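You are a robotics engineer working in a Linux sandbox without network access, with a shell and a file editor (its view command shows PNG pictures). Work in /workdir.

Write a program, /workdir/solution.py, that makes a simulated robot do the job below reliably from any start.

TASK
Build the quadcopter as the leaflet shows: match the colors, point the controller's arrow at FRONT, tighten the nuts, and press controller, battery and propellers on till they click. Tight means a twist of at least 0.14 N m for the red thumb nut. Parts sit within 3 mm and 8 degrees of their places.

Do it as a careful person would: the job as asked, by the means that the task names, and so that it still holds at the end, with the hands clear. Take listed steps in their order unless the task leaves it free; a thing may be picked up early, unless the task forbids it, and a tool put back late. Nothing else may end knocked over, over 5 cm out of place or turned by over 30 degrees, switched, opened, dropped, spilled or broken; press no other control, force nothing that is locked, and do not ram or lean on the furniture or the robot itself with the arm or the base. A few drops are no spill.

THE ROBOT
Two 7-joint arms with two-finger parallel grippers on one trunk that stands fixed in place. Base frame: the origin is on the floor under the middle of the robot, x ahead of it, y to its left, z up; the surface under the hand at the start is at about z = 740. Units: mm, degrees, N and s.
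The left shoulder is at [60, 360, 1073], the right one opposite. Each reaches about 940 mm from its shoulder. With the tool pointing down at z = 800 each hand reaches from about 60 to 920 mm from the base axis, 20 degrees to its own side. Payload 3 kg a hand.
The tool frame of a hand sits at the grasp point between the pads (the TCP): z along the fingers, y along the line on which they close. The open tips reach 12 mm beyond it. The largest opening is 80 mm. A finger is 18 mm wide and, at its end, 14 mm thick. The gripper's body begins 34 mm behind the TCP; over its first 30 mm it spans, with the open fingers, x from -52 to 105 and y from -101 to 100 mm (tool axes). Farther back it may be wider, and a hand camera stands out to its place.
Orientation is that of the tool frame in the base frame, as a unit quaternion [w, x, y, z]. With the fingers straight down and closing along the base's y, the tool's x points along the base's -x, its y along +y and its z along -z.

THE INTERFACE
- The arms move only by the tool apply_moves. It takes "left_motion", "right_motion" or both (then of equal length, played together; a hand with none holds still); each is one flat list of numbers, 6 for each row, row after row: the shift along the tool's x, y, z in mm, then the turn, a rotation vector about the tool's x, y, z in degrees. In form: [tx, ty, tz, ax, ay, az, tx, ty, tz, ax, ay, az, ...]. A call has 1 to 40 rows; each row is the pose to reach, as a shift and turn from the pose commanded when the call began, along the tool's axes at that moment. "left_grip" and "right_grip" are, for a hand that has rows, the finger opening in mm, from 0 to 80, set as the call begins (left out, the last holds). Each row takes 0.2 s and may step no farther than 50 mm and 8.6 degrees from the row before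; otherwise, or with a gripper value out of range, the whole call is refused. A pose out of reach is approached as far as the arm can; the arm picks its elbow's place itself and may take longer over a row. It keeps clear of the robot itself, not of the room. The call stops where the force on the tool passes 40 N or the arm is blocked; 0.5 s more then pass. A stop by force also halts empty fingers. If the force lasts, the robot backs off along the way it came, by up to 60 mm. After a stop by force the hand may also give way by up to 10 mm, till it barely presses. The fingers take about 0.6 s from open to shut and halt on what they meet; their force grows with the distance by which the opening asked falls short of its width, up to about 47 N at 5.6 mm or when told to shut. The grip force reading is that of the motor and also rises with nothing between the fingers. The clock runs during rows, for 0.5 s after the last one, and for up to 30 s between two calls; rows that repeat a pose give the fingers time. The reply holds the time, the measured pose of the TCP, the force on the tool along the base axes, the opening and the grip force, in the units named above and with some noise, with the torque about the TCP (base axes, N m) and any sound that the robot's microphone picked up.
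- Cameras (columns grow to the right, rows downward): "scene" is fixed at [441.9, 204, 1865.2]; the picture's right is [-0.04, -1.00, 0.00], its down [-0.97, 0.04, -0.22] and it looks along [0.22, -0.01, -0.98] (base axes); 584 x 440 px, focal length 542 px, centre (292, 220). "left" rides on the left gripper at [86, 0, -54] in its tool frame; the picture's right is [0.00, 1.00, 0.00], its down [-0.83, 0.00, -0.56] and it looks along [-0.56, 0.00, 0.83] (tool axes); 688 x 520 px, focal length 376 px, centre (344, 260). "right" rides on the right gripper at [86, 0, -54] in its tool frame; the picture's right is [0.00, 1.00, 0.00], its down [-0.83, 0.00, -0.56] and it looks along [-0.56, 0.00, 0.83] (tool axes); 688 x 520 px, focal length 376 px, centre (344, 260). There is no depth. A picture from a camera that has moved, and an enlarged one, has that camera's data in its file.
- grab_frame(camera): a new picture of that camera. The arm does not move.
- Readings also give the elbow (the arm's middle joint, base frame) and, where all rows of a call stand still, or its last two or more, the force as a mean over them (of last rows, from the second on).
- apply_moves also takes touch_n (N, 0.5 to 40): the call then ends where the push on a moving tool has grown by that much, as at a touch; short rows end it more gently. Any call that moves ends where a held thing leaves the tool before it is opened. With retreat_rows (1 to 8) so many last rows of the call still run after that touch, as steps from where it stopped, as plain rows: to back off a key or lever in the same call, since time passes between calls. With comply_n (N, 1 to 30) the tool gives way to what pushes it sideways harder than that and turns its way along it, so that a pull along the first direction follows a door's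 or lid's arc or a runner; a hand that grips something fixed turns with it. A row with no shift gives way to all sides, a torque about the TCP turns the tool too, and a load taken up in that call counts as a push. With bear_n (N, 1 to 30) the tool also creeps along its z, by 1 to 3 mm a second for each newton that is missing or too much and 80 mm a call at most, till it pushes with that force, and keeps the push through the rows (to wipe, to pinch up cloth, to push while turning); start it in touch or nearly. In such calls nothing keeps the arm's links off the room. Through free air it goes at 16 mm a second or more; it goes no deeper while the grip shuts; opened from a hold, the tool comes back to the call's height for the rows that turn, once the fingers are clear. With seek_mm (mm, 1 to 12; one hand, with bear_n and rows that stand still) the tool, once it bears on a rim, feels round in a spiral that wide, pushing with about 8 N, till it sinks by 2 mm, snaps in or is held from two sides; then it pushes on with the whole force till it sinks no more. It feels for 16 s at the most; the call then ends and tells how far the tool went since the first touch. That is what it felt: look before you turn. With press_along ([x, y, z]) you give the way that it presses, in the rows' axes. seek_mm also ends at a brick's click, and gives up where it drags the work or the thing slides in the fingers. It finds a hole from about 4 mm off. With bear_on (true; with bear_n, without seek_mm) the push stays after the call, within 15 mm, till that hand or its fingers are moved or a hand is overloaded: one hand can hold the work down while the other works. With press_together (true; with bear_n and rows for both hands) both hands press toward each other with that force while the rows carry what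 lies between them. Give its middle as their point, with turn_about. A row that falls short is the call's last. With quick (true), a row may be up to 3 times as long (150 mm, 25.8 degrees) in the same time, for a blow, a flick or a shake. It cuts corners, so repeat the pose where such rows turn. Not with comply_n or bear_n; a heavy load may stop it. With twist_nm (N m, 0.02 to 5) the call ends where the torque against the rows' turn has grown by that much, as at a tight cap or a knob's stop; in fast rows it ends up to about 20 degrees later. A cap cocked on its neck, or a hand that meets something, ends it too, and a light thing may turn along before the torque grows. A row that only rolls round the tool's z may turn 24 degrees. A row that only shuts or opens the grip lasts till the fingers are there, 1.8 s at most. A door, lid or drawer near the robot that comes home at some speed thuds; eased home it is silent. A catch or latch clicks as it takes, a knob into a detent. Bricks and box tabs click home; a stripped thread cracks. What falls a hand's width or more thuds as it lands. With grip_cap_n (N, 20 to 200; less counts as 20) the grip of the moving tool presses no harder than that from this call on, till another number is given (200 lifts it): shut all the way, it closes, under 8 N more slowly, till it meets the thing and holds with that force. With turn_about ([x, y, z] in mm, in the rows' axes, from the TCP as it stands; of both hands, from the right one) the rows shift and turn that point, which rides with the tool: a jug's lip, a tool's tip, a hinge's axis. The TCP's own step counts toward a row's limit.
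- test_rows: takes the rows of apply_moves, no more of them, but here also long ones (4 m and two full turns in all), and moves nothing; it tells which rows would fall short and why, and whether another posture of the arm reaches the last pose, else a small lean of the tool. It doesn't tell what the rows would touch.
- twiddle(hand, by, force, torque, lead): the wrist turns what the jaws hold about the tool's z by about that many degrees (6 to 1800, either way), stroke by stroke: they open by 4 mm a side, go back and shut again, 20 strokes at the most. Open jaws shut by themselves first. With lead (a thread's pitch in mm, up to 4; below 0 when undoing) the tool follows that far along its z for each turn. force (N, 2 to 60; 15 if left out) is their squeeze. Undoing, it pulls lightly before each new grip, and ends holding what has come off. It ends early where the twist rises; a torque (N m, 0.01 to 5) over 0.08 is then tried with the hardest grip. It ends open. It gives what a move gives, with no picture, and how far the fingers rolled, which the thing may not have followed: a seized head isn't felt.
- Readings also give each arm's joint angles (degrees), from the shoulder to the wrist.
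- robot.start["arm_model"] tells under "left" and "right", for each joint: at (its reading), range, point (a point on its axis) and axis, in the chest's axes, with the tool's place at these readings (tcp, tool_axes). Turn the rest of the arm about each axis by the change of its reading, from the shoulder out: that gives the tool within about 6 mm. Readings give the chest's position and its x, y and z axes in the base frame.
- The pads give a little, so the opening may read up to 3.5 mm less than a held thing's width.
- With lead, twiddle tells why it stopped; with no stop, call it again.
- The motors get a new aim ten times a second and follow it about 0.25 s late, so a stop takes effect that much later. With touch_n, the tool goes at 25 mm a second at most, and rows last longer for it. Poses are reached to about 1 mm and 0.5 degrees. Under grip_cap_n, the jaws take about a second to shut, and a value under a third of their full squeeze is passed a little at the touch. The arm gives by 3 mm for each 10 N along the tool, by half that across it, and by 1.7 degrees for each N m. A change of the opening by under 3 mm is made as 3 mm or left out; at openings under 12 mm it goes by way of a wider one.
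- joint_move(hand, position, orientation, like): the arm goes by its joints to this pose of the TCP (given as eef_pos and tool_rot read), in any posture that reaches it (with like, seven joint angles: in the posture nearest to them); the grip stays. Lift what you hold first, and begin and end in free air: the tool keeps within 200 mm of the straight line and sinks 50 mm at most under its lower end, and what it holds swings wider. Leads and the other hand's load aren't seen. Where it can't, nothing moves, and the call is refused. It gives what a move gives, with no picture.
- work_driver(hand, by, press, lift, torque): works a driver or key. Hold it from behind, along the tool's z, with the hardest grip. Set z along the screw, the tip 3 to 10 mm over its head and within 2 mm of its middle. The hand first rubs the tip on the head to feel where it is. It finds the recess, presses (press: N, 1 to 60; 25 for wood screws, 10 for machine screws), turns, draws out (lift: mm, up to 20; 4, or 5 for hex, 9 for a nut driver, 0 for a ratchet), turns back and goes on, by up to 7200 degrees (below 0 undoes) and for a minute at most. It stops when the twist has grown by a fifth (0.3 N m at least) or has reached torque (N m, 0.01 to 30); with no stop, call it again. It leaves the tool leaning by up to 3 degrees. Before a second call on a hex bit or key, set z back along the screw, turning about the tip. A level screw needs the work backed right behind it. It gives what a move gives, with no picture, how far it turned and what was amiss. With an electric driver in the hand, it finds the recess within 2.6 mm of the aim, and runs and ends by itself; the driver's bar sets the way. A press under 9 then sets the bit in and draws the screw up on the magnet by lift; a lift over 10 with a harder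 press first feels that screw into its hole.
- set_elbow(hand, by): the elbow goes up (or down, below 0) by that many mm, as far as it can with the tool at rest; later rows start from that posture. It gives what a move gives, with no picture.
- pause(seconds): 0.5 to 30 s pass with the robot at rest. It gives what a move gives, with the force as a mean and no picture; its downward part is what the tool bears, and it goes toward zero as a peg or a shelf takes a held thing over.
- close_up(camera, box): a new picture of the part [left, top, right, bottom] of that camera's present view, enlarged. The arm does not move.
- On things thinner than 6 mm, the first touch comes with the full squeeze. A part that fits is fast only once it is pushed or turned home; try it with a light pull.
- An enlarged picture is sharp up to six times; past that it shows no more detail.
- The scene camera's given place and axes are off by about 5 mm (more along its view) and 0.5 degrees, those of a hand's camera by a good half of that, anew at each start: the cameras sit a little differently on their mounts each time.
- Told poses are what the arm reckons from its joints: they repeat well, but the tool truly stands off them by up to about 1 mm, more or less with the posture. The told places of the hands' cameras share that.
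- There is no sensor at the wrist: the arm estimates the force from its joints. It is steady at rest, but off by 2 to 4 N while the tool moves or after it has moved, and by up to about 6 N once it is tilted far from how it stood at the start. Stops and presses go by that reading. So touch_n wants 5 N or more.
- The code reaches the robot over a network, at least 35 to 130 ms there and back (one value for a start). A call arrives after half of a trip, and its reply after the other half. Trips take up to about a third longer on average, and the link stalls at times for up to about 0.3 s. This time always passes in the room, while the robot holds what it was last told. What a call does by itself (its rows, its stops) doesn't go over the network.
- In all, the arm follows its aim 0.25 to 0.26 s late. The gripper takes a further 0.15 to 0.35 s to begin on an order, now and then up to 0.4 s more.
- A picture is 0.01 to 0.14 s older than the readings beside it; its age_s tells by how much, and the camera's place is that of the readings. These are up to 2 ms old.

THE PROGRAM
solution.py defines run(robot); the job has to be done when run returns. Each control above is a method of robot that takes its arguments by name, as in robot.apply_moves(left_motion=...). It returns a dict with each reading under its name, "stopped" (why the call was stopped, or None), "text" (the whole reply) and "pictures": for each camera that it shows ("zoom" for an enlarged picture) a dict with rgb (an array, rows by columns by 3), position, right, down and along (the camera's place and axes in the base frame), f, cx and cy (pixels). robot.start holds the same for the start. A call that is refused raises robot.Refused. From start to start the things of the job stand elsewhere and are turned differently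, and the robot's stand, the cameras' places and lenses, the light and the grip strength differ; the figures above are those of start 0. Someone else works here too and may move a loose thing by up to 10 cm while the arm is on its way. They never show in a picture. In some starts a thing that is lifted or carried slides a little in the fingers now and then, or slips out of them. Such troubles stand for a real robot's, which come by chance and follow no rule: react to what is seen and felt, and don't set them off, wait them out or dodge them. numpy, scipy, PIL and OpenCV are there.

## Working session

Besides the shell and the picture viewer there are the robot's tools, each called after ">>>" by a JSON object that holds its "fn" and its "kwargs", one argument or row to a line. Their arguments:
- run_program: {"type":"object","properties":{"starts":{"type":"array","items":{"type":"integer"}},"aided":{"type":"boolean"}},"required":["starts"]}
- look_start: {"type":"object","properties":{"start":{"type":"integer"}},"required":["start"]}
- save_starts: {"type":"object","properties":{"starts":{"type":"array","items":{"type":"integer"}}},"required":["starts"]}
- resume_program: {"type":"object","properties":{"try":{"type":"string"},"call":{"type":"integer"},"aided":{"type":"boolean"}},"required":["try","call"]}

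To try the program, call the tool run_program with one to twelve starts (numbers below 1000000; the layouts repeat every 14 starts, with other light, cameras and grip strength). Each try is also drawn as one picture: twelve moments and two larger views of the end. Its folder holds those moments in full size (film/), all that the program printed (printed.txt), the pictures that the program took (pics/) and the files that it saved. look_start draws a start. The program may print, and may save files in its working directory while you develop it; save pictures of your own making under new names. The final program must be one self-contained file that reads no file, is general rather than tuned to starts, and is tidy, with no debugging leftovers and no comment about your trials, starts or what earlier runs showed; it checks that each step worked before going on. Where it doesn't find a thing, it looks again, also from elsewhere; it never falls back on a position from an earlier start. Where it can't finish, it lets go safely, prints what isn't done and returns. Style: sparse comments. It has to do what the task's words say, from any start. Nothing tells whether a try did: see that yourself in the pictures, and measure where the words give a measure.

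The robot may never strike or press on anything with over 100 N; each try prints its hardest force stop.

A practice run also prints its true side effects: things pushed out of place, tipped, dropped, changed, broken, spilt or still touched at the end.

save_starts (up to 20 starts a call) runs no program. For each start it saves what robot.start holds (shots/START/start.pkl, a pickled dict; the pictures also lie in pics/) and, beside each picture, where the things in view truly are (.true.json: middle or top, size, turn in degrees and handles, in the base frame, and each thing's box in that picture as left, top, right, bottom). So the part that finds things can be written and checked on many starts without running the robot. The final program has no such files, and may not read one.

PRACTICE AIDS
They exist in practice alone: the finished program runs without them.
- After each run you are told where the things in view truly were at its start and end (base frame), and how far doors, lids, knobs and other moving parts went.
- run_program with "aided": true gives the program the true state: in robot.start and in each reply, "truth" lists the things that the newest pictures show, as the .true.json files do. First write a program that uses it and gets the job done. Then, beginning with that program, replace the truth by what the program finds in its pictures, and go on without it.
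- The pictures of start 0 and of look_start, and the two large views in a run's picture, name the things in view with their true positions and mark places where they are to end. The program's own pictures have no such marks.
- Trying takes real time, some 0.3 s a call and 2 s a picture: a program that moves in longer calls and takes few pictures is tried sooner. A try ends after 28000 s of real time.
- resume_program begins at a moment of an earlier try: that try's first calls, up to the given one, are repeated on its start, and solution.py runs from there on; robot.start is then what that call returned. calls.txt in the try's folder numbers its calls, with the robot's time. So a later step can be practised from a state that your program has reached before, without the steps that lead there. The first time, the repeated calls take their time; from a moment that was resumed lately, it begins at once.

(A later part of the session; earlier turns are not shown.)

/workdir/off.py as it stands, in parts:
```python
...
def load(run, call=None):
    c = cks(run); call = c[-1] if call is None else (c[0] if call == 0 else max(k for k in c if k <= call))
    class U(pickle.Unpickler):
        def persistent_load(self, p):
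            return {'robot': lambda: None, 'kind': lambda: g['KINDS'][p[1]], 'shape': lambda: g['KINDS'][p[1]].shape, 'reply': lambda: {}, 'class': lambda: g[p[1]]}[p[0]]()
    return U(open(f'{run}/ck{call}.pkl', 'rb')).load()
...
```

```bash
cd /workdir && cat src/h_scene.py; cat build.py x/dev.py x/full.py x/arms.py x/all.py off.py
```

```text
class Bench:
    """What is known of the table and the parts, and the hands' ways over them."""

    def __init__(self, robot):
        self.hands = left, right = Hand("left", robot), Hand("right", robot)
        left.other, right.other = right, left
        self.first_views = [hand.view(hand.lens) for hand in self.hands]
        self.table, self.plate, self.built, self.loose = None, None, [], []
        self.surveys, self.bracing = 0, None

    @property
    def frame(self):
        return [self.plate] + self.built if self.plate else []

    def relief(self, *without):
        held = [hand.load for hand in self.hands]
        brace = [Body(gripper_shape(round(hand.width)), hand.T) for hand in self.hands if hand is self.bracing]
        return Relief(self.table, [b for b in self.frame + self.loose if b not in without and b not in held] + brace)

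    def near(self, body):
        return [b for b in self.frame + self.loose if b is not body and np.linalg.norm(b.middle - body.middle) < 150]

    def travel(self, hand, goal, grip=None):
        """Goes up, over all that is in the way and down to the goal."""
        if self.table is None:
            return hand.move(goal, grip=grip)
        points = np.r_[PALM_POINTS, jaw_points(round(hand.width)), jaw_points(round(grip or hand.width))]
        if hand.load:
            points = np.r_[points, apply(hand.hold, hand.load.shape.cloud[::3])]
        relief, routes = self.relief(), []
        inward = pose(hand.shoulder + 620 * across((hand.T + goal)[:3, 3] / 2 - hand.shoulder, Z), np.eye(3))
        for detour in (False, True):
            route = hand.route(hand.T, [goal], 12)
            if detour:
                via = route[len(route) // 2]
                route = hand.route(hand.T, [pose(np.r_[inward[:2, 3], via[2, 3]], via[:3, :3]), goal], 12)
            route = np.r_[[hand.T], route]
            lack = 10 - relief.gaps(route, points, 9)[0]
            route[:, 2, 3] = np.maximum(route[:, 2, 3], (route[:, 2, 3] + lack)[lack > 0].max(initial=0))
            routes.append((min(hand.margin(route).min(), -3) - detour, route))
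        route = max(routes, key=lambda r: r[0])[1]
        poses = list(sweep(hand.T, route[0], step=25)) + list(route[3:-1:3]) + [route[-1]] * 2
        hand.follow(poses + list(sweep(route[-1], goal, step=12)), grip)

    def station(self, hand, eyes, target, merit):
        """Takes the hand's camera to the best of the poses from which it looks at the target."""
        poses = np.concatenate([hand.viewpoints(eye, target) for eye in eyes])
        value = merit(poses) + np.minimum(hand.margin(poses), 20) / np.where(hand.margin(poses) > 0, 100, 0.1)
        if self.table:
            value -= np.maximum(25 - self.relief().gaps(poses, np.r_[PALM_POINTS, jaw_points(70)], 9)[0], 0)
        self.travel(hand, poses[value.argmax()], 80)

    def park(self, hand):
        goal = pose((470, 480 * hand.side, 1060), DOWN)
        if distance(hand.T, goal) > 20:
            self.travel(hand, goal)

    def make_room(self, hand, P):
        """Sends the other hand away if this one is to work near it."""
        if (hand.T[1, 3] - hand.other.T[1, 3]) * hand.side < 250 or (P[1] - hand.other.T[1, 3]) * hand.side < 300:
            self.park(hand.other)

    def watch(self, hand):
        """Sets a hand's camera to look at the frame from low on its own side."""
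        P = self.plate.T[:3, 3] + 55 * Z
        eye = P + 430 * unit([-0.15, hand.side, 0.37])
        if np.linalg.norm((hand.T @ hand.mount)[:3, 3] - eye) > 40:
            self.make_room(hand, eye)
            self.station(hand, [eye], P, lambda T: -T[:, 2, 2])

    def overview(self):
        """Wide and enlarged views of the table from above, from other places each time."""
        wide, close, fingers = [], [], {}
        dx, dy = [(0, 0), (-50, 45), (25, -45)][self.surveys % 3]
        self.surveys += 1
        for hand, places in zip(self.hands, [(80, 300, 520), (-500, -290, -80)]):
            self.make_room(hand, (735, 0))
            for y in np.add(places, dy):
                self.station(hand, [(735 + dx, y, 1150)], (715, y, 740), lambda T: T[:, 0, 0])
                wide.append(hand.look())
                close.append(hand.look((740, y, 750), 310))
            if self.table is None:
                h, w = hand.lens["rgb"].shape[:2]
                fingers[hand] = [hand.enlarge((x, h / 2, x + w / 2, h)) for x in (0, w / 2)]
        if self.table is None:
            self.calibrate(wide, fingers)
        return renewed(wide), renewed(close)

    def calibrate(self, wide, fingers):
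        for hand in self.hands:
            hand.tint = find_tint([view for view in wide if view.hand is hand])
            hand.mount, quality = find_mount(renewed(fingers[hand]), hand.width)
            note('mount', hand.name, untwist(inverse(NOMINAL_MOUNT) @ hand.mount).round(1), round(quality, 2))
        self.table = Table(renewed(wide), 740.0)
        self.table.calibrate(renewed(wide + self.first_views))

    def lacking(self, kind):
        return kind.count - sum(body.kind is kind for body in self.frame + self.loose)

    def add(self, bodies):
        for body in bodies:
            if body.kind is PLATE:
                self.plate = body
            else:
                self.loose.append(body)

    def survey(self):
        """Looks the table over and finds the frame and the loose parts anew."""
        wide, close = self.overview()
        views = wide + close
        if self.built:
            self.register(nearest(wide, self.plate.middle, 2))
        else:
            self.plate = None
        self.loose = [body for body in self.loose if nearest(views, body.middle) and SURE[body.kind is SPACER]
                      < refine(body, nearest(views, body.middle), self.near(body), self.table)]
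        finder = Finder(views, self.table, self.frame + self.loose)
        for kind in KINDS:
            self.add(finder.find(kind, self.lacking(kind)))
        self.table.chart(wide, self.frame + self.loose)
        for kind in KINDS:
            visited = []
            for *_, P in finder.seeds(kind) if self.lacking(kind) else []:
                if self.lacking(kind) and len(visited) < 3 and all(np.linalg.norm(P - Q) > 80 for Q in visited):
                    visited.append(P)
                    self.examine(kind, P)
                    self.table.chart(wide, self.frame + self.loose)
        note('survey', [(b.kind.name[:8], round(float(b.quality), 2), round(tilt(b.T))) for b in self.loose if b.quality < 0.62 or tilt(b.T) > 30], [k.name for k in KINDS if self.lacking(k)])
        show('survey', wide[1:5], self.frame + self.loose, [])

    def examine(self, kind, P, former=None):
        """Looks for a part near a place from close by, and forgets what was formerly taken for it."""
        hand = self.hands[int(P[1] < 0)]
        self.make_room(hand, P)
        back, views = across(hand.shoulder - P, Z), []
        for a in (-50, 50):
            eyes = [P + 260 * (turn(Z, a) @ back * np.sin(b) + Z * np.cos(b)) for b in (0.4, 0.6, 0.8)]
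            self.station(hand, eyes, P, lambda T: -T[:, 2, 2])
            views.append(hand.look(P, 210))
        self.plate = None if former is self.plate else self.plate
        self.loose = [body for body in self.loose if body is not former]
        found = Finder(views, self.table, self.frame + self.loose).find(kind, 1)
        note('examine', kind.name, P.round(), [(b.middle.round(), round(float(b.quality), 2), round(tilt(b.T))) for b in found])
        show('exam', views, found, [])
        for body in found:
            body.examined = True
        self.add(found)

    def register(self, views, part=None, pivot=None, spread=None):
        """Fits the frame to views, of which the first sets the base; a part may move about a pivot by that spread.

        Gives the share of the part's edges that the views confirm.
        """
        group = [body for body in self.frame if body is not part]
        frame = [body for body in group if body.kind not in PROPELLERS.values()]
        parts = [part] * bool(part)
        others = [b for b in self.loose + group if b not in frame + parts and distance(b.T, self.plate.T) < 250]

        def whole(mm):
            return Freedom([mm, mm, 0.8, 0.2, 0.2, mm / 2], [(body, self.plate.T) for body in group])

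        def camera(view, mm):
            return Freedom([mm, mm, mm, 0.1, 0.1, 0.1], [(view, pose(self.plate.T[:3, 3]))])

        before = [body.T for body in group]
        if agreement(fit(frame, views[:1], [whole(2.5)], others + parts, 6)) < 0.5:
            move = Finder(views, self.table, parts).follow(group)
            for body in group:
                body.T = move @ body.T
            quality = agreement(fit(frame, views[:1], [whole(2.5)], others + parts, 6))
            note('follow', untwist(inverse(before[0]) @ self.plate.T).round(1), round(quality, 2))
            if quality < 0.45:
                show('lost', views, frame + parts, others)
                for body, T in zip(group, before):
                    body.T = T
                raise Trouble("the frame is not where it was")
        for view in views[1:]:
            fit(frame, [view], [camera(view, 2)], others + parts, 6)
        freedoms = [whole(1)] + [camera(view, 1) for view in views[1:]]
        freedoms += [Freedom([0.2, 0.2, 0.2, 0.2, 0.2, 1.2], [(body, body.T @ pose(-80 * X))])
                     for body in frame if body.kind in ARMS.values()]
        if part:
            settle(part, views, pivot, spread, others + frame)
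            freedoms.append(Freedom(0.6 * np.array(spread), [(part, pivot)]))
        contours = fit(frame + parts, views, freedoms, others, 2)
        show('reg', views, frame + parts, others)
        note('  reg', [round(float(agreement([c for c in contours if c.body is not part], None, v)), 2) for v in views], [round(float(agreement(contours, part, v)), 2) for v in views if part], untwist(inverse(before[0]) @ self.plate.T).round(1))
        return agreement(contours, part)


def renewed(views):
    """The same pictures under the cameras' present calibration."""
    return [view.hand.view(view.picture, view) for view in views]


def settle(part, views, pivot, spread, others):
    """Fits a part that may have moved about a pivot, casting wider if need be; gives its agreement."""
    start, results = part.T, []
    for share, reach in [(1, 5), (3.5, 15)]:
        part.T = start
        results.append((agreement(fit([part], views, [Freedom(share * np.array(spread), [(part, pivot)])], others, reach)), part.T))
        if results[0][0] > 0.62:
            break
    quality, part.T = max(results, key=lambda result: result[0])
    return quality
"""python3 build.py [extra.py ...]: concatenates src (+ extras) into solution.py; without extras, dev lines (note/show) are stripped"""
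import glob,sys,re
parts=[open(f).read().strip('\n') for f in sorted(glob.glob('/workdir/src/*.py'))+sys.argv[1:]]
s='\n\n\n'.join(parts)+'\n'
if not sys.argv[1:]: s=re.sub(r'(?m)^ *(note|show)\(.*\n','',s)
open('/workdir/solution.py','w').write(s)
import pickle, time, os, io
np.set_printoptions(suppress=True, linewidth=200)
LOG = open('dev.txt', 'w')
STATE = dict(calls=0, t=0, n=0, t0=time.time(), hard=0)

class Done(Exception): pass

class Counting:
    def __init__(self, robot): self.__dict__['r'] = robot
    def __getattr__(self, k):
        v = getattr(self.r, k)
        if k in ('start', 'Refused'): return v
        def f(**a):
            out = v(**a)
            STATE['calls'] += 1
            STATE['t'] = out.get('time_s', STATE['t'])
            return out
        return f

class Pk(pickle.Pickler):
    def persistent_id(self, o):
        if isinstance(o, Counting): return ('robot', 0)
        if isinstance(o, Kind) and o in KINDS: return ('kind', KINDS.index(o))
        if isinstance(o, type) and globals().get(o.__name__) is o and o.__module__ == Kind.__module__: return ('class', o.__name__)
        if isinstance(o, Shape):
            for i, k in enumerate(KINDS):
                if k.shape is o: return ('shape', i)
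        if isinstance(o, dict) and 'text' in o: return ('reply', 0)

def load_state(path, robot):
    class U(pickle.Unpickler):
        def persistent_load(self, p):
            return dict(robot=lambda: robot, kind=lambda: KINDS[p[1]], shape=lambda: KINDS[p[1]].shape, reply=lambda: robot.start)[p[0]]() if p[0] != 'class' else globals()[p[1]]
    job = U(open(path, 'rb')).load()
    STATE['calls'] = int(path.split('ck')[-1][:-4])
    for h in job.hands: h.read(robot.start)
    for b in job.frame + job.loose: b.T = pose(b.T[:3, 3], Rotation.from_matrix(b.T[:3, :3]).as_matrix())
    return job

def note(*a):
    if a[0] == 'CHECK':
        a[1].hands[0].rest()
        a[1].first_views = []
        with open(f"ck{STATE['calls']}.pkl", 'wb') as f: Pk(f).dump(a[1])
        if STATE.get('until') and STATE['until'](a[1]): raise Done()
        return
    if a[0] == 'SAID':
        x = [l for l in said(a[1]) if 'changed by as much' not in l and 'truth' not in l]
        if not x: return
        a = ('   said', x)
    if a[0] == '   ' and not STATE.get('verbose'): return
    print(f"[{STATE['calls']} {STATE['t']:.0f}s {time.time()-STATE['t0']:.0f} c{time.process_time():.0f}]", *a, file=LOG, flush=True)

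def show(tag, views, bodies, others):
    ims = []
    for v in views:
        im = np.clip(v.rgb * 0.95, 0, 255).astype(np.uint8)[..., ::-1].copy()
        for b in bodies:
            c = Contour(b, v, list(bodies) + list(others), 1)
            for u in c.uv if c.count else []:
                im[int(round(u[1])), int(round(u[0]))] = (255, 0, 255) if b is bodies[-1] else (0, 255, 255)
        ims.append(cv2.copyMakeBorder(im, 0, 540 - im.shape[0], 0, 0, 0) if im.shape[0] < 540 else im[:540])
    cv2.imwrite(f"s{STATE['calls']:04d}_{tag}.jpg", np.hstack(ims), [cv2.IMWRITE_JPEG_QUALITY, 93])

def said(reply):
    usual = ('time_s', 'left_eef', 'left_tool', 'left_force', 'left_mean', 'left_wrist', 'left_width', 'left_grasp', 'left_joint', 'left_elbow', 'left joints', 'chest')
    return [l[:150] for l in reply['text'].replace('right', 'left').split('\n') if not l.startswith(usual)]
_run = run
def run(robot):
    import traceback, resource
    STATE['until'] = UNTIL
    try: _run(Counting(robot))
    except Done: pass
    except Exception: note(traceback.format_exc())
    note('END mem', resource.getrusage(resource.RUSAGE_SELF).ru_maxrss // 1024)
UNTIL = lambda job: len(job.built) >= 4
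UNTIL = None
"""offline access to checkpoints: g, job = off.load('runs/020_start17', call or None)"""
import os
os.environ['OMP_NUM_THREADS'] = os.environ['OPENBLAS_NUM_THREADS'] = '1'
import pickle, glob, re, dev, numpy as np
np.set_printoptions(suppress=True, linewidth=200, precision=2)
g = dev.load()
g.setdefault('note', lambda *a: None); g.setdefault('show', lambda *a: None)
def cks(run): return sorted(int(re.search(r'ck(\d+)', f).group(1)) for f in glob.glob(run + '/ck*.pkl'))
def load(run, call=None):
    c = cks(run); call = c[-1] if call is None else (c[0] if call == 0 else max(k for k in c if k <= call))
    class U(pickle.Unpickler):
        def persistent_load(self, p):
            return {'robot': lambda: None, 'kind': lambda: g['KINDS'][p[1]], 'shape': lambda: g['KINDS'][p[1]].shape, 'reply': lambda: {}, 'class': lambda: g[p[1]]}[p[0]]()
    return U(open(f'{run}/ck{call}.pkl', 'rb')).load()
def why(job, part):
    H = g['HANDLING'][part.kind]; G, width, _, final = H.grips; relief = job.relief(part)
    poses = np.array(H.alike(part.T))
    down, level = -poses[:, 2, :3] @ G[:, :3, 2].T, np.abs(poses[:, 2, :3] @ G[:, :3, 1].T)
    p, k = np.nonzero((down > 0.2) & (level < 0.4)); T = poses[p] @ G[k]
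    reach = np.max([h.margin(T) for h in job.hands], 0)
    for w in sorted(set(width)):
        i = np.flatnonzero(width[k] == w)
        if len(i):
            jaw = relief.gaps(T[i], g['jaw_points'](w), 2)[0]; palm = relief.gaps(T[i], g['PALM_POINTS'], 5)[0]; r = reach[i] > 0
            print(f'   w{w} n{len(i)} reach {r.sum()} (best {reach[i].max():.0f}) jaw {(jaw > .9).sum()} palm {(palm > 3).sum()} r&j {(r & (jaw > .9)).sum()} r&p {(r & (palm > 3)).sum()} all {(r & (jaw > .9) & (palm > 3)).sum()}; best jaw in reach {jaw[r].max(initial=-99):.1f}')
def picture(job, path, *without):
    import cv2
    m = job.relief(*without).maps[2] - job.table.z
    im = cv2.applyColorMap(np.clip(np.sqrt(np.maximum(m, 0)) * 16, 0, 255).astype(np.uint8), cv2.COLORMAP_TURBO)
    im[np.kron(job.table.inset, np.ones((2, 2))) < 0] //= 2
    cv2.imwrite(path, im[::-1, ::-1][40:-20])
```

```bash
cd /workdir && cat src/i_job.py
```

```text
HOVER = 55.0
IN_HAND = [2, 0.4, 1.5, 0.5, 2, 0.5]
PUSH_FITS = [CONTROLLER, BATTERY, *PROPELLERS.values()]
# Heights over its seat at which a part enters its guide, and up to which it may rest there before it is made fast.
HEIGHTS = {**dict.fromkeys(ARMS.values(), (41, 0)), CONTROLLER: (7, 2.6), SPACER: (33, 0), DECK: (13, 0), NUT: (10, 6),
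           BATTERY: (9, 3), **dict.fromkeys(PROPELLERS.values(), (9, 3))}


class Seat:
    """Where a kind of part belongs on the part in another seat."""

    def __init__(self, kind, under, offset, part=None):
        self.kind, self.under, self.offset, self.part, self.done = kind, under, offset, part, False

    @property
    def T(self):
        return self.under.part.T @ self.offset

    def nearest(self, T):
        """The part's pose in the seat that is turned least from T."""
        if self.kind.period < 90:
            return self.T @ flat(yaw=heading((inverse(self.T) @ T)[:, 0]))
        return min(HANDLING[self.kind].alike(self.T), key=lambda S: angle(S, T))

    def offset_of(self, part):
        """How far the part's middle is from where it belongs."""
        return part.middle - apply(self.nearest(part.T), part.shape.middle)


def leaflet(plate):
    """The seats, step by step."""
    base = Seat(PLATE, None, None, plate)
    colours = [plate.shape.patches[a // 90 % 2] for a in CORNERS]
    arms = [Seat(ARMS[c], base, arm_seat(a)) for a, c in zip(CORNERS, colours)]
    return [arms, [Seat(CONTROLLER, base, flat(z=32))], [Seat(SPACER, base, flat(*around(POST, a), 32)) for a in CORNERS],
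            [Seat(DECK, base, flat(z=52))], [Seat(NUT, base, flat(*around(POST, a), 55)) for a in CORNERS],
            [Seat(BATTERY, base, flat(z=55))], [Seat(PROPELLERS[c], arm, flat(z=50)) for arm, c in zip(arms, colours)]]


class Job(Bench):
    def __init__(self, robot):
        super().__init__(robot)
        self.steps, self.shunned, self.stale, self.plate_moves = [], [], True, 0

    def hover(self, plan):
        grasp = plan.start @ plan.grip
        plan.hand.plan = plan
        self.make_room(plan.hand, grasp[:3, 3])
        self.travel(plan.hand, shifted(grasp, HOVER * rising(grasp)), 80)

    def grasp(self, plan):
        hand, grasp = plan.hand, plan.part.T @ plan.grip
        hand.move(shifted(grasp, (HOVER - 10) * rising(grasp)), grip=plan.width + 2 * SLACK, step=8)
        if hand.feel(grasp, -rising(grasp), 2.5) > 2.5:
            raise Trouble(f"the fingers met something on their way to the {plan.part.kind.name}")
        hand.grip(0)
        note('  grip', hand.width, plan.width, untwist(inverse(grasp) @ hand.T).round(1))
        if not -4.5 < hand.width - plan.width < 2:
            raise Trouble(f"the {plan.part.kind.name} is not in the fingers as it should be")

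    def relocate(self, part, views):
        """Finds a loose part again in near views, also if it has been moved."""
        if refine(part, views, self.near(part), self.table) < SURE[part.kind is SPACER]:
            known = [body for body in self.frame + self.loose if body is not part]
            for body in Finder(views, self.table, known).find(part.kind, 1):
                if body.quality > part.quality + 0.1:
                    part.T, part.shape, part.quality, part.examined = body.T, body.shape, body.quality, False
        if part.kind is CONTROLLER:
            part.T = best_turn(part, views, self.near(part), self.table).T
        show('pick', views, [part], self.near(part))
        if part.quality < LIKELY[part.kind is SPACER] - 0.05:
            raise Trouble(f"the {part.kind.name} is not where it was")

    def pick(self, plan):
        """Takes the part up, unless it lies otherwise than the plan has it."""
        hand, part = plan.hand, plan.part
        self.hover(plan)
        part.T = plan.start
        self.relocate(part, [hand.look()])
        if part.kind.period < 90:
            part.T = part.T @ flat(yaw=heading((inverse(part.T) @ plan.start)[:, 0]))
        note('  pick', part.kind.name, round(part.quality, 2), untwist(inverse(plan.start) @ part.T).round(1))
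        if distance(part.T @ plan.grip, plan.start @ plan.grip) > 5 or angle(part.T, plan.start) > 8:
            return False
        self.grasp(plan)
        slip = untwist(inverse(hand.T) @ part.T @ plan.grip) * [1, 0, 1, 0, 1, 0]  # the pads square the rest
        hand.load, hand.hold = part, twist(slip) @ inverse(plan.grip)
        hand.move(shifted(hand.T, 20 * rising(hand.T)), step=8)
        return True

    def release(self, hand):
        hand.load = None
        hand.grip(hand.width + 2 * SLACK + 1)
        hand.back_off(HOVER * rising(hand.T))

    def put(self, hand, goal):
        """Sets the held part down."""
        part = hand.load
        self.make_room(hand, goal[:3, 3])
        self.travel(hand, shifted(goal, 22 * Z) @ inverse(hand.hold))
        views = [hand.look()]
        if settle(part, views, hand.T @ pose(6 * Z), IN_HAND, self.near(part)) > 0.4:
            note('  hold', untwist(inverse(hand.hold) @ inverse(hand.T) @ part.T).round(1))
            hand.hold = inverse(hand.T) @ part.T
        show('put', views, [part], self.near(part))
        hand.move(shifted(goal, 14 * Z) @ inverse(hand.hold), step=8)
        left = hand.feel(shifted(goal, -Z) @ inverse(hand.hold), -Z, 3, 5)
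        note('  put', round(left, 1), hand.force, round(tilt(goal)))
        self.release(hand)
        part.quality, part.examined = 0.0, False

    def pair(self, hand, seat):
        """Views of a seat from the working hand and from the watching one."""
        return [hand.look(), hand.other.look(0.6 * seat.T[:3, 3] + 0.4 * self.plate.T[:3, 3] + 35 * Z, 160)]

    def sight(self, hand, views):
        """Finds the frame, and how the part sits in the fingers."""
        part, before = hand.load, hand.hold
        if self.register(views, part, hand.T @ pose(6 * Z), IN_HAND) < 0.35:
            raise Trouble(f"the {part.kind.name} has shifted in the fingers")
        hand.hold = inverse(hand.T) @ part.T
        note('  hold', untwist(inverse(before) @ hand.hold).round(1))

    def insert(self, hand, seat):
        part, (entry, rest) = hand.load, HEIGHTS[seat.kind]

        def aim(height):
            return shifted(seat.nearest(part.T), height * Z) @ inverse(hand.hold)

        self.watch(hand.other)
        self.travel(hand, shifted(hand.plan.goal, (entry + 22) * Z) @ inverse(hand.hold))
        self.sight(hand, [hand.look()])
        for _ in range(7):
            self.travel(hand, aim(entry + 9))
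            self.sight(hand, self.pair(hand, seat))
            if distance(aim(entry + 9), hand.T) > 3.5 or angle(aim(0), hand.T) > 2.5:
                continue
            hand.heard = ""
            for height in (5.5, 2):
                hand.move(aim(entry + height))
            if hand.feel(aim(max(entry - 4, rest - 2.5)), -Z, 1.5, 6) < 3 and entry - 4 > rest:
                hand.feel(aim(rest - 2.5), -Z, 4)
            note('  in', untwist(inverse(seat.nearest(part.T)) @ part.T).round(2), hand.force)
            if seat.offset_of(part)[2] < rest + 1.6:
                return
            hand.back_off((entry + 9 - seat.offset_of(part)[2]) * Z)
        raise Trouble(f"the {part.kind.name} does not go in")

    def click(self, hand, seat):
        """Presses the held part home; if the grip won't do, with the fingertips."""
        part = hand.load
        for force in (15, 30):
            if not hand.clicked:
                hand.press(force)
                note('  press', force, seat.offset_of(part).round(2), hand.force, hand.heard)
        self.release(hand)
        for _ in range(2):
            if not hand.clicked:
                self.register([hand.look()])
                top = pose(seat.T[:3, 3] + (part.shape.corners[:, 2].max() + 12) * Z, hand.T[:3, :3])
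                hand.move(shifted(top, 20 * Z), grip=0, step=8)
                hand.feel(top, -Z, 5)
                hand.shove()
                note('  shove', (hand.T - top)[:3, 3].round(1), hand.force, hand.heard)
                hand.back_off(HOVER * Z)
                hand.grip(60)

    def mount(self, hand, seat):
        part, rest = hand.load, HEIGHTS[seat.kind][1] * (seat.kind is NUT)
        self.insert(hand, seat)
        if part.kind in PUSH_FITS:
            self.click(hand, seat)
        else:
            self.release(hand)
        part.T = shifted(seat.nearest(part.T), rest * Z)
        quality = self.register(self.pair(hand, seat), part, pose(part.middle), [1, 1, 1.5, 1, 1, 1.5])
        off, turned = np.linalg.norm(seat.offset_of(part) - rest * Z), angle(seat.nearest(part.T), part.T)
        note('  check', round(quality, 2), seat.offset_of(part).round(1), round(turned, 1))
        seen = quality > 0.35 and off < 2.5 and turned < 6
        if not (hand.clicked if part.kind in PUSH_FITS else seen):
            raise Trouble(f"the {part.kind.name} is not seated")
        self.loose.remove(part)
        self.built.append(part)
        part.T = shifted(seat.nearest(part.T), rest * Z)
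        seat.part, seat.done = part, part.kind is not NUT

    def is_clear(self, seat, part):
        """Whether no other loose part lies where this one is to go."""
        P = apply(seat.T, seat.kind.shape.cloud[::3])
        return not any(body.shape.encloses(apply(inverse(body.T), P * [1, 1, 0] + body.middle * Z), 4).any()
                       for body in self.loose if body is not part and seat.kind in ARMS.values())

    def carry(self, seats):
        """Brings one part to an empty seat, or to where it can be taken better."""
        parts = [part for part in self.loose if any(seat.kind is part.kind for seat in seats)]
        for part in parts:
            if part.quality < SURE[part.kind is SPACER] and not part.examined:
                return self.examine(part.kind, part.middle, part)
        if not parts:
            raise Trouble(f"no {seats[0].kind.name} was found")
        for staged in (False, True):
            plans = []
            for part in parts:
                goals = [seat.T for seat in seats if seat.kind is part.kind and self.is_clear(seat, part)]
                if goals:
                    plans.append(plan_carry(part, goals, self.hands, self.relief(part), self.shunned, staged))
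            plan = min(plans, key=lambda plan: plan.cost, default=None)
            if plan and plan.cost < 4:
                break
        if not plan or np.isinf(plan.cost):
            raise Trouble(f"no way was found to take the {parts[0].kind.name}")
        note('plan', plan.part.kind.name, plan.hand.name, round(plan.cost, 1), plan.final, plan.part.middle.round(), round(tilt(plan.start)), plan.width, 'tilts', round(180 - tilt(plan.start @ plan.grip)), round(180 - tilt(plan.goal @ plan.grip)))
        if not self.pick(plan):
            return
        if plan.final:
            self.mount(plan.hand, min(seats, key=lambda seat: distance(seat.T, plan.goal)))
        else:
            self.put(plan.hand, plan.goal)

    def move_plate(self):
        """Takes the plate to a better place to build, if there is one."""
        arms = [body for body in self.loose if body.kind in ARMS.values()]
        places, cost = building_sites(self.plate, self.hands, self.relief(self.plate), self.relief(self.plate, *arms))
        note('site', cost[0].round(1), cost.min().round(1), places[cost.argmin()][:2, 3])
        if cost[0] <= cost.min() + 0.5 + 3 * self.plate_moves or self.plate_moves > 2:
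            return False
        goals = [places[cost.argmin()] @ flat(yaw=a) for a in range(0, 360, 90)]
        plan = plan_carry(self.plate, goals, self.hands, self.relief(self.plate), self.shunned, False)
        if np.isfinite(plan.cost) and self.pick(plan):
            self.put(plan.hand, plan.goal)
            self.plate_moves += 1
        return np.isfinite(plan.cost)

    def nut_height(self, hand, seat):
        nut = seat.part
        if self.register([hand.look(), hand.other.look()], nut, nut.T, [0.3, 0.3, 2.5, 1, 1, 0]) < 0.3:
            self.built.remove(nut)
            seat.part = None
            raise Trouble("a nut is not on its post")
        note('  nut', seat.offset_of(nut).round(1))
        return seat.offset_of(nut)[2]

    def screw(self, hand, seat):
        """Turns a nut stroke by stroke till it resists so much that the pads slip on it."""
        start, stroke = spinning(hand, seat.T)
        self.travel(hand, shifted(start, HOVER * Z), 80)
        free = 360 * self.nut_height(hand, seat) - 650
        start = pose(seat.T[:3, 3] + 23 * Z, start[:3, :3])
        idle = hand.twist()
        hand.move(shifted(start, 30 * Z), grip=32)
        if hand.feel(start, -Z, 2.5) > 2.5:
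            raise Trouble("the fingers met something on their way to a nut")
        for turned in range(0, 3600, stroke):
            tested = turned > free
            if tested:
                hand.grip(0)
                seat.done = hand.twist() - idle > 0.11
            hand.roll(hand.T, 30 if seat.done else stroke - 64 * tested, 0)
            note('  turn', turned, stroke, round(idle, 2), seat.done, hand.width, hand.force, hand.other.force)
            if abs(hand.width - 21) > 3:
                raise Trouble("a nut is not in the fingers as it should be")
            if seat.done:
                break
            hand.roll(start @ flat(yaw=stroke), -stroke, 32)
        self.release(hand)
        seat.part.T = seat.nearest(seat.part.T)
        seat.done &= self.nut_height(hand, seat) < 1.5
        if not seat.done:
            raise Trouble("a nut has not come tight")

    def tighten(self, seats):
        """Tightens nuts while the other hand holds the frame by a motor."""
        arms = [seat.part for seat in self.steps[0]]
        plan, free = plan_brace([seat.T for seat in seats], arms, self.hands, [self.relief(arm) for arm in arms])
        if plan is None:
            raise Trouble("no way was found to hold the frame")
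        note('brace', plan.hand.name, round(plan.cost, 1), free, (plan.start @ plan.grip)[:3, 2:].T.round(2))
        self.park(plan.hand.other)
        self.hover(plan)
        self.register([plan.hand.look()])
        self.grasp(plan)
        self.bracing = plan.hand
        for seat in itertools.compress(seats, free):
            self.screw(plan.hand.other, seat)
            note('CHECK', self)
        self.park(plan.hand.other)
        self.bracing = None
        self.release(plan.hand)

    def advance(self):
        """Does the next thing that the leaflet asks for."""
        if self.stale:
            self.survey()
            self.stale = False
        elif self.plate is None:
            raise Trouble("the belly plate was not found")
        elif not self.built and not self.plate.examined:
            self.examine(PLATE, self.plate.middle, self.plate)
        elif self.built or not self.move_plate():
            self.steps = self.steps if self.built else leaflet(self.plate)
            seats = next(seats for seats in self.steps if not all(seat.done for seat in seats))
            empty = [seat for seat in seats if seat.part is None]
            if empty:
                self.carry(empty)
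            else:
                self.tighten([seat for seat in seats if not seat.done])

    def let_go(self):
        """Sets down what the hands hold and lifts them clear."""
        for hand in sorted(self.hands, key=lambda hand: hand is self.bracing):
            hand.rest()
            if hand.load and hand.width < hand.plan.width - 5:
                hand.load = None
            try:
                if hand.load:
                    self.put(hand, hand.plan.start)
            except Trouble:
                hand.feel(shifted(hand.T, -170 * Z), -Z, 0)
            if hand.load or hand.T[2, 3] < 900:
                with contextlib.suppress(Trouble):
                    self.release(hand)
        self.bracing = None

    def undone(self):
        if not self.steps:
            return ["everything"]
        return [seat.kind.name for seats in self.steps for seat in seats if not seat.done]

    def build(self):
        troubles = 0
        for _ in range(150):
            left = self.undone()
            if not left or troubles > 6:
                break
            try:
                self.advance()
            except Trouble as trouble:
                print("Trouble:", trouble)
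                note('TROUBLE', trouble)
                self.shunned += [hand.plan for hand in self.hands if hand.plan]
                self.let_go()
                self.stale, troubles = True, troubles + 1
            troubles *= len(self.undone()) == len(left)
            for hand in self.hands:
                hand.plan = None
            note('CHECK', self)


def run(robot):
    job = Job(robot)
    try:
        job.build()
    finally:
        job.let_go()
        for hand in job.hands:
            with contextlib.suppress(Trouble):
                job.park(hand)
        print("Not done: " + ", ".join(job.undone()) if job.undone() else "The quadcopter is built.")
```

```bash
cd /workdir && tail -42 runs/020_start26/dev.txt | cut -c1-260; ls runs/020_start26 | head -5; ls runs/020_start26 | grep -v '^s0' | tr '\n' ' '; grep -rh "another posture\|fall short\|would fall" runs/*/printed.txt runs/*/dev.txt 2>/dev/null | cut -c1-400 | sort | uniq | head -8
```

```text
[138 313s 542 c77] plan orange arm left 0.3 True [608. 561. 759.] 14 17.8 tilts 14 0
[141 322s 548 c77]   pick orange arm 0.77 [-0.3 -0.1 -0.3  0.1  0.4 -0. ]
[144 328s 552 c77]   grip 17.3 17.8 [ 0.4  0.7  0.2  0.  -0.2 -0.3]
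[148 340s 567 c77]   reg [0.86] [0.64] [ 0.8 -0.1 -0.1 -0.1 -0.1  0. ]
[148 340s 567 c77]   hold [ 0.7 -0.5 -0.3  0.  -0.4 -0.4]
[151 342s 571 c78]   reg [0.84, 0.84] [0.67, 0.76] [-0.1  0.  -0.2 -0.  -0.   0.1]
[151 342s 571 c78]   hold [-0.3 -0.1  0.1 -0.1 -0.  -0. ]
[155 349s 578 c78]   in [-0.38 -1.06 -0.63 -0.2   0.29 -0.27] [0.4 0.8 3.7]
[159 352s 583 c78]   reg [0.86, 0.83] [0.75, 0.77] [-0.2  0.  -0.1  0.   0.  -0.3]
[159 352s 583 c78]   check 0.77 [-0.2 -0.1 -0.3] 0.4
[160 354s 591 c82] plan orange arm left 13.3 False [692. 215. 757.] 96 7.8 tilts 18 13
[163 366s 599 c82]   pick orange arm 0.91 [-0.2  0.5  0.3  1.   0.3 -0.2]
[166 373s 603 c82]   grip 7.1 7.8 [-0.4  0.7 -0.  -0.1 -0.1  0.1]
[169 377s 608 c83]   hold [-0.1  0.   0.2  0.   0.  -0. ]
[171 380s 612 c83]   put 1.2 [2.1 0.6 2.5] 97
[178 393s 623 c84] examine orange arm [605. 122. 753.] [(array([604., 122., 753.]), 0.71, 97)]
[179 396s 630 c89] plan orange arm right 7.7 False [604. 122. 753.] 97 27.6 tilts 30 68
[182 409s 638 c89]   pick orange arm 0.67 [ 0.6 -1.  -1.  -0.1  0.1 -0.3]
[185 415s 642 c89] TROUBLE the fingers met something on their way to the orange arm
[211 474s 685 c90]   reg [0.73, 0.76] [] [ 0.5 -0.7  1.   0.1  0.  -0.1]
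[211 474s 688 c94] survey [('orange a', 0.74, 96)] []
[212 480s 695 c98] plan orange arm right 8.2 False [606. 122. 754.] 96 27.6 tilts 51 47
[214 487s 699 c98]   pick orange arm 0.84 [-0.9  1.1  0.4 -1.3  0.5  2.9]
[217 494s 704 c98]   grip 26.5 27.6 [-0.3 -0.5  0.3  0.1  0.2  0.1]
[221 504s 714 c98]   hold [-0.1 -0.6 -0.5  1.2 -0.1 -0.1]
[223 508s 717 c98]   put 0.8 [-1.4  0.9  1.1] 14
[227 514s 721 c98]    said ['left hand out of reach, approached as far as the arm can: row 8 (row 8: joint 6, 7 at its end (1 is at the shoulder); short by 5.0 mm and 5.0 degrees)']
[227 514s 721 c98] TROUBLE the right hand fell short
[231 518s 723 c98]    said ['left hand out of reach, approached as far as the arm can: row 2 (row 2: joint 6, 7 at its end (1 is at the shoulder); short by 13.0 mm and 1.0 degrees']
[232 519s 724 c98]    said ['left hand out of reach, approached as far as the arm can: row 1 (row 1: joint 6, 7 at its end (1 is at the shoulder); short by 7.0 mm and 1.0 degrees)']
[244 543s 739 c98]    said ['left hand out of reach, approached as far as the arm can: row 11 (row 11: joint 5, 6 at its end (1 is at the shoulder); short by 9.0 mm and 6.0 degree']
[244 543s 739 c98] TROUBLE apply_moves was refused: row 1 steps farther than a row can; nothing moved
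[257 559s 751 c99]    said ['left hand out of reach, approached as far as the arm can: row 8 (row 8: joint 5, 6 at its end (1 is at the shoulder); short by 9.0 mm and 6.0 degrees)']
[257 559s 751 c99] TROUBLE the right hand fell short
[271 585s 769 c99]    said ['left hand out of reach, approached as far as the arm can: row 9 (row 9: joint 5, 6 at its end (1 is at the shoulder); short by 5.0 mm and 6.0 degrees)']
[271 585s 769 c99] TROUBLE apply_moves was refused: row 1 steps farther than a row can; nothing moved
[285 609s 784 c99]    said ['left hand out of reach, approached as far as the arm can: row 4 (row 4: joint 5, 6 at its end (1 is at the shoulder); short by 7.0 mm and 6.0 degrees)']
[285 609s 784 c99] TROUBLE the right hand fell short
[298 624s 795 c99]    said ['left hand out of reach, approached as far as the arm can: row 6 (row 6: joint 5, 6 at its end (1 is at the shoulder); short by 5.0 mm and 3.0 degrees)']
[298 624s 795 c99] TROUBLE the right hand fell short
[305 639s 802 c99]    said ['left hand out of reach, approached as far as the arm can: row 2 (row 2: joint 5, 6 at its end (1 is at the shoulder); short by 6.0 mm and 3.0 degrees)']
[305 639s 802 c99] END mem 422
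calls.txt
ck100.pkl
ck115.pkl
ck120.pkl
ck133.pkl
calls.txt ck100.pkl ck115.pkl ck120.pkl ck133.pkl ck138.pkl ck160.pkl ck174.pkl ck179.pkl ck190.pkl ck212.pkl ck226.pkl ck233.pkl ck24.pkl ck247.pkl ck260.pkl ck274.pkl ck288.pkl ck30.pkl ck301.pkl ck44.pkl ck49.pkl ck54.pkl ck59.pkl ck80.pkl dev.txt film film.png pics printed.txt solution.py {'stopped': None, 'text': 'left hand would fall short: row 2 (row 2: joint 2, 7 at its end (1 is at the shoulder); short by 1.0 mm and 9.0 degrees; another posture of the arm reaches the last pose)', 'left hand would fall short': 'row 2 (row 2: joint 2, 7 at its end (1 is at the shoulder); short by 1.0 mm and 9.0 degrees; another posture of the arm reaches the last pose)', 'pictures': {}} 0.350836
{'stopped': None, 'text': 'left hand would fall short: row 2 (row 2: the arm is stretched; short by 87.0 mm and 0.0 degrees; no clear posture reaches the last pose from here)', 'left hand would fall short': 'row 2 (row 2: the arm is stretched; short by 87.0 mm and 0.0 degrees; no clear posture reaches the last pose from here)', 'pictures': {}} 0.33722472190856934
```

```bash
cd /workdir && python3 - <<'E'
import pickle,numpy as np
np.set_printoptions(suppress=True,precision=2,linewidth=200)
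s=pickle.load(open('shots/0/start.pkl','rb'))
print(s.keys())
m=s['arm_model']
for h in m:
    print(h)
    for k,v in m[h].items(): print('  ',k,np.array(v).tolist())
E
head -30 runs/020_start26/calls.txt | cut -c1-200; du -sh runs; df -h . | tail -1; free -m
```

```text
dict_keys(['stopped', 'text', 'time_s', 'left_eef_pos', 'left_tool_rot', 'left_force', 'left_wrist_torque', 'left_width', 'left_grasp_force', 'left_joint angles', 'left_elbow', 'right_eef_pos', 'right_tool_rot', 'right_force', 'right_wrist_torque', 'right_width', 'right_grasp_force', 'right_joint angles', 'right_elbow', 'chest position', 'chest axes', 'pictures', 'arm_model'])
left
   at [5.73, -15.78, 6.83, 144.39, 2.35, 51.34, 10.79]
   range [[-164.0, 164.0], [-99.0, 99.0], [-164.0, 164.0], [6.0, 174.0], [-164.0, 164.0], [-33.0, 179.0], [-209.0, 119.0]]
   point [[60.0, 360.0, 0.0], [60.0, 360.0, 0.0], [-25.5, 368.6, 304.1], [51.9, 350.9, 326.4], [396.3, 281.7, 150.7], [396.3, 281.7, 150.7], [482.7, 265.2, 43.6]]
   axis [[0.0, 0.0, -1.0], [0.0998, 0.995, 0.0], [0.2706, -0.0271, -0.9623], [0.213, 0.9765, 0.0324], [-0.7667, 0.1465, 0.6251], [0.188, 0.9822, 0.0004], [0.0005, -0.0005, 1.0]]
   slides [False, False, False, False, False, False, False]
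   tcp [482.6, 265.2, -56.4]
   tool_axes [[-1.0, 0.0009, 0.0005], [0.0009, 1.0, 0.0005], [-0.0005, 0.0005, -1.0]]
right
   at [19.11, -4.09, 4.87, 123.67, 0.36, 60.4, 23.71]
   range [[-164.0, 164.0], [-99.0, 99.0], [-164.0, 164.0], [6.0, 174.0], [-164.0, 164.0], [-33.0, 179.0], [-209.0, 119.0]]
   point [[60.0, -360.0, 0.0], [60.0, -360.0, 0.0], [38.7, -367.4, 315.2], [113.9, -333.9, 321.1], [456.5, -182.4, 203.1], [456.5, -182.4, 203.1], [537.1, -147.0, 96.1]]
   axis [[0.0, 0.0, 1.0], [-0.3274, 0.9449, 0.0], [-0.0673, -0.0233, 0.9975], [-0.4061, 0.9138, -0.006], [0.7958, 0.3504, -0.4939], [-0.4033, 0.9151, -0.0006], [0.0003, -0.0006, -1.0]]
   slides [False, False, False, False, False, False, False]
   tcp [537.1, -147.0, -3.9]
   tool_axes [[-1.0, -0.0013, -0.0003], [-0.0013, 1.0, -0.0006], [0.0003, -0.0006, -1.0]]
1 2.6 s apply_moves
2 8.4 s apply_moves
3 8.5 s grab_frame
4 8.7 s close_up
5 10.5 s apply_moves
6 10.6 s grab_frame
7 10.8 s close_up
8 12.8 s apply_moves
9 12.9 s grab_frame
10 13.1 s close_up
11 13.2 s close_up
12 13.3 s close_up
13 19.2 s apply_moves
14 19.3 s grab_frame
15 19.5 s close_up
16 21.4 s apply_moves
17 21.6 s grab_frame
18 21.7 s close_up
19 23.6 s apply_moves
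20 23.7 s grab_frame
21 23.8 s close_up
22 24.0 s close_up
23 24.1 s close_up
24 55.2 s pause
25 62.3 s apply_moves
26 64.3 s apply_moves
27 64.4 s close_up
28 69.1 s apply_moves
29 69.2 s close_up
30 72.1 s pause
3.1G	runs
/dev/vda        252G  4.6G   77G   6% /
               total        used        free      shared  buff/cache   available
Mem:            3984         338        3695          13         149        3645
Swap:              0           0           0
```

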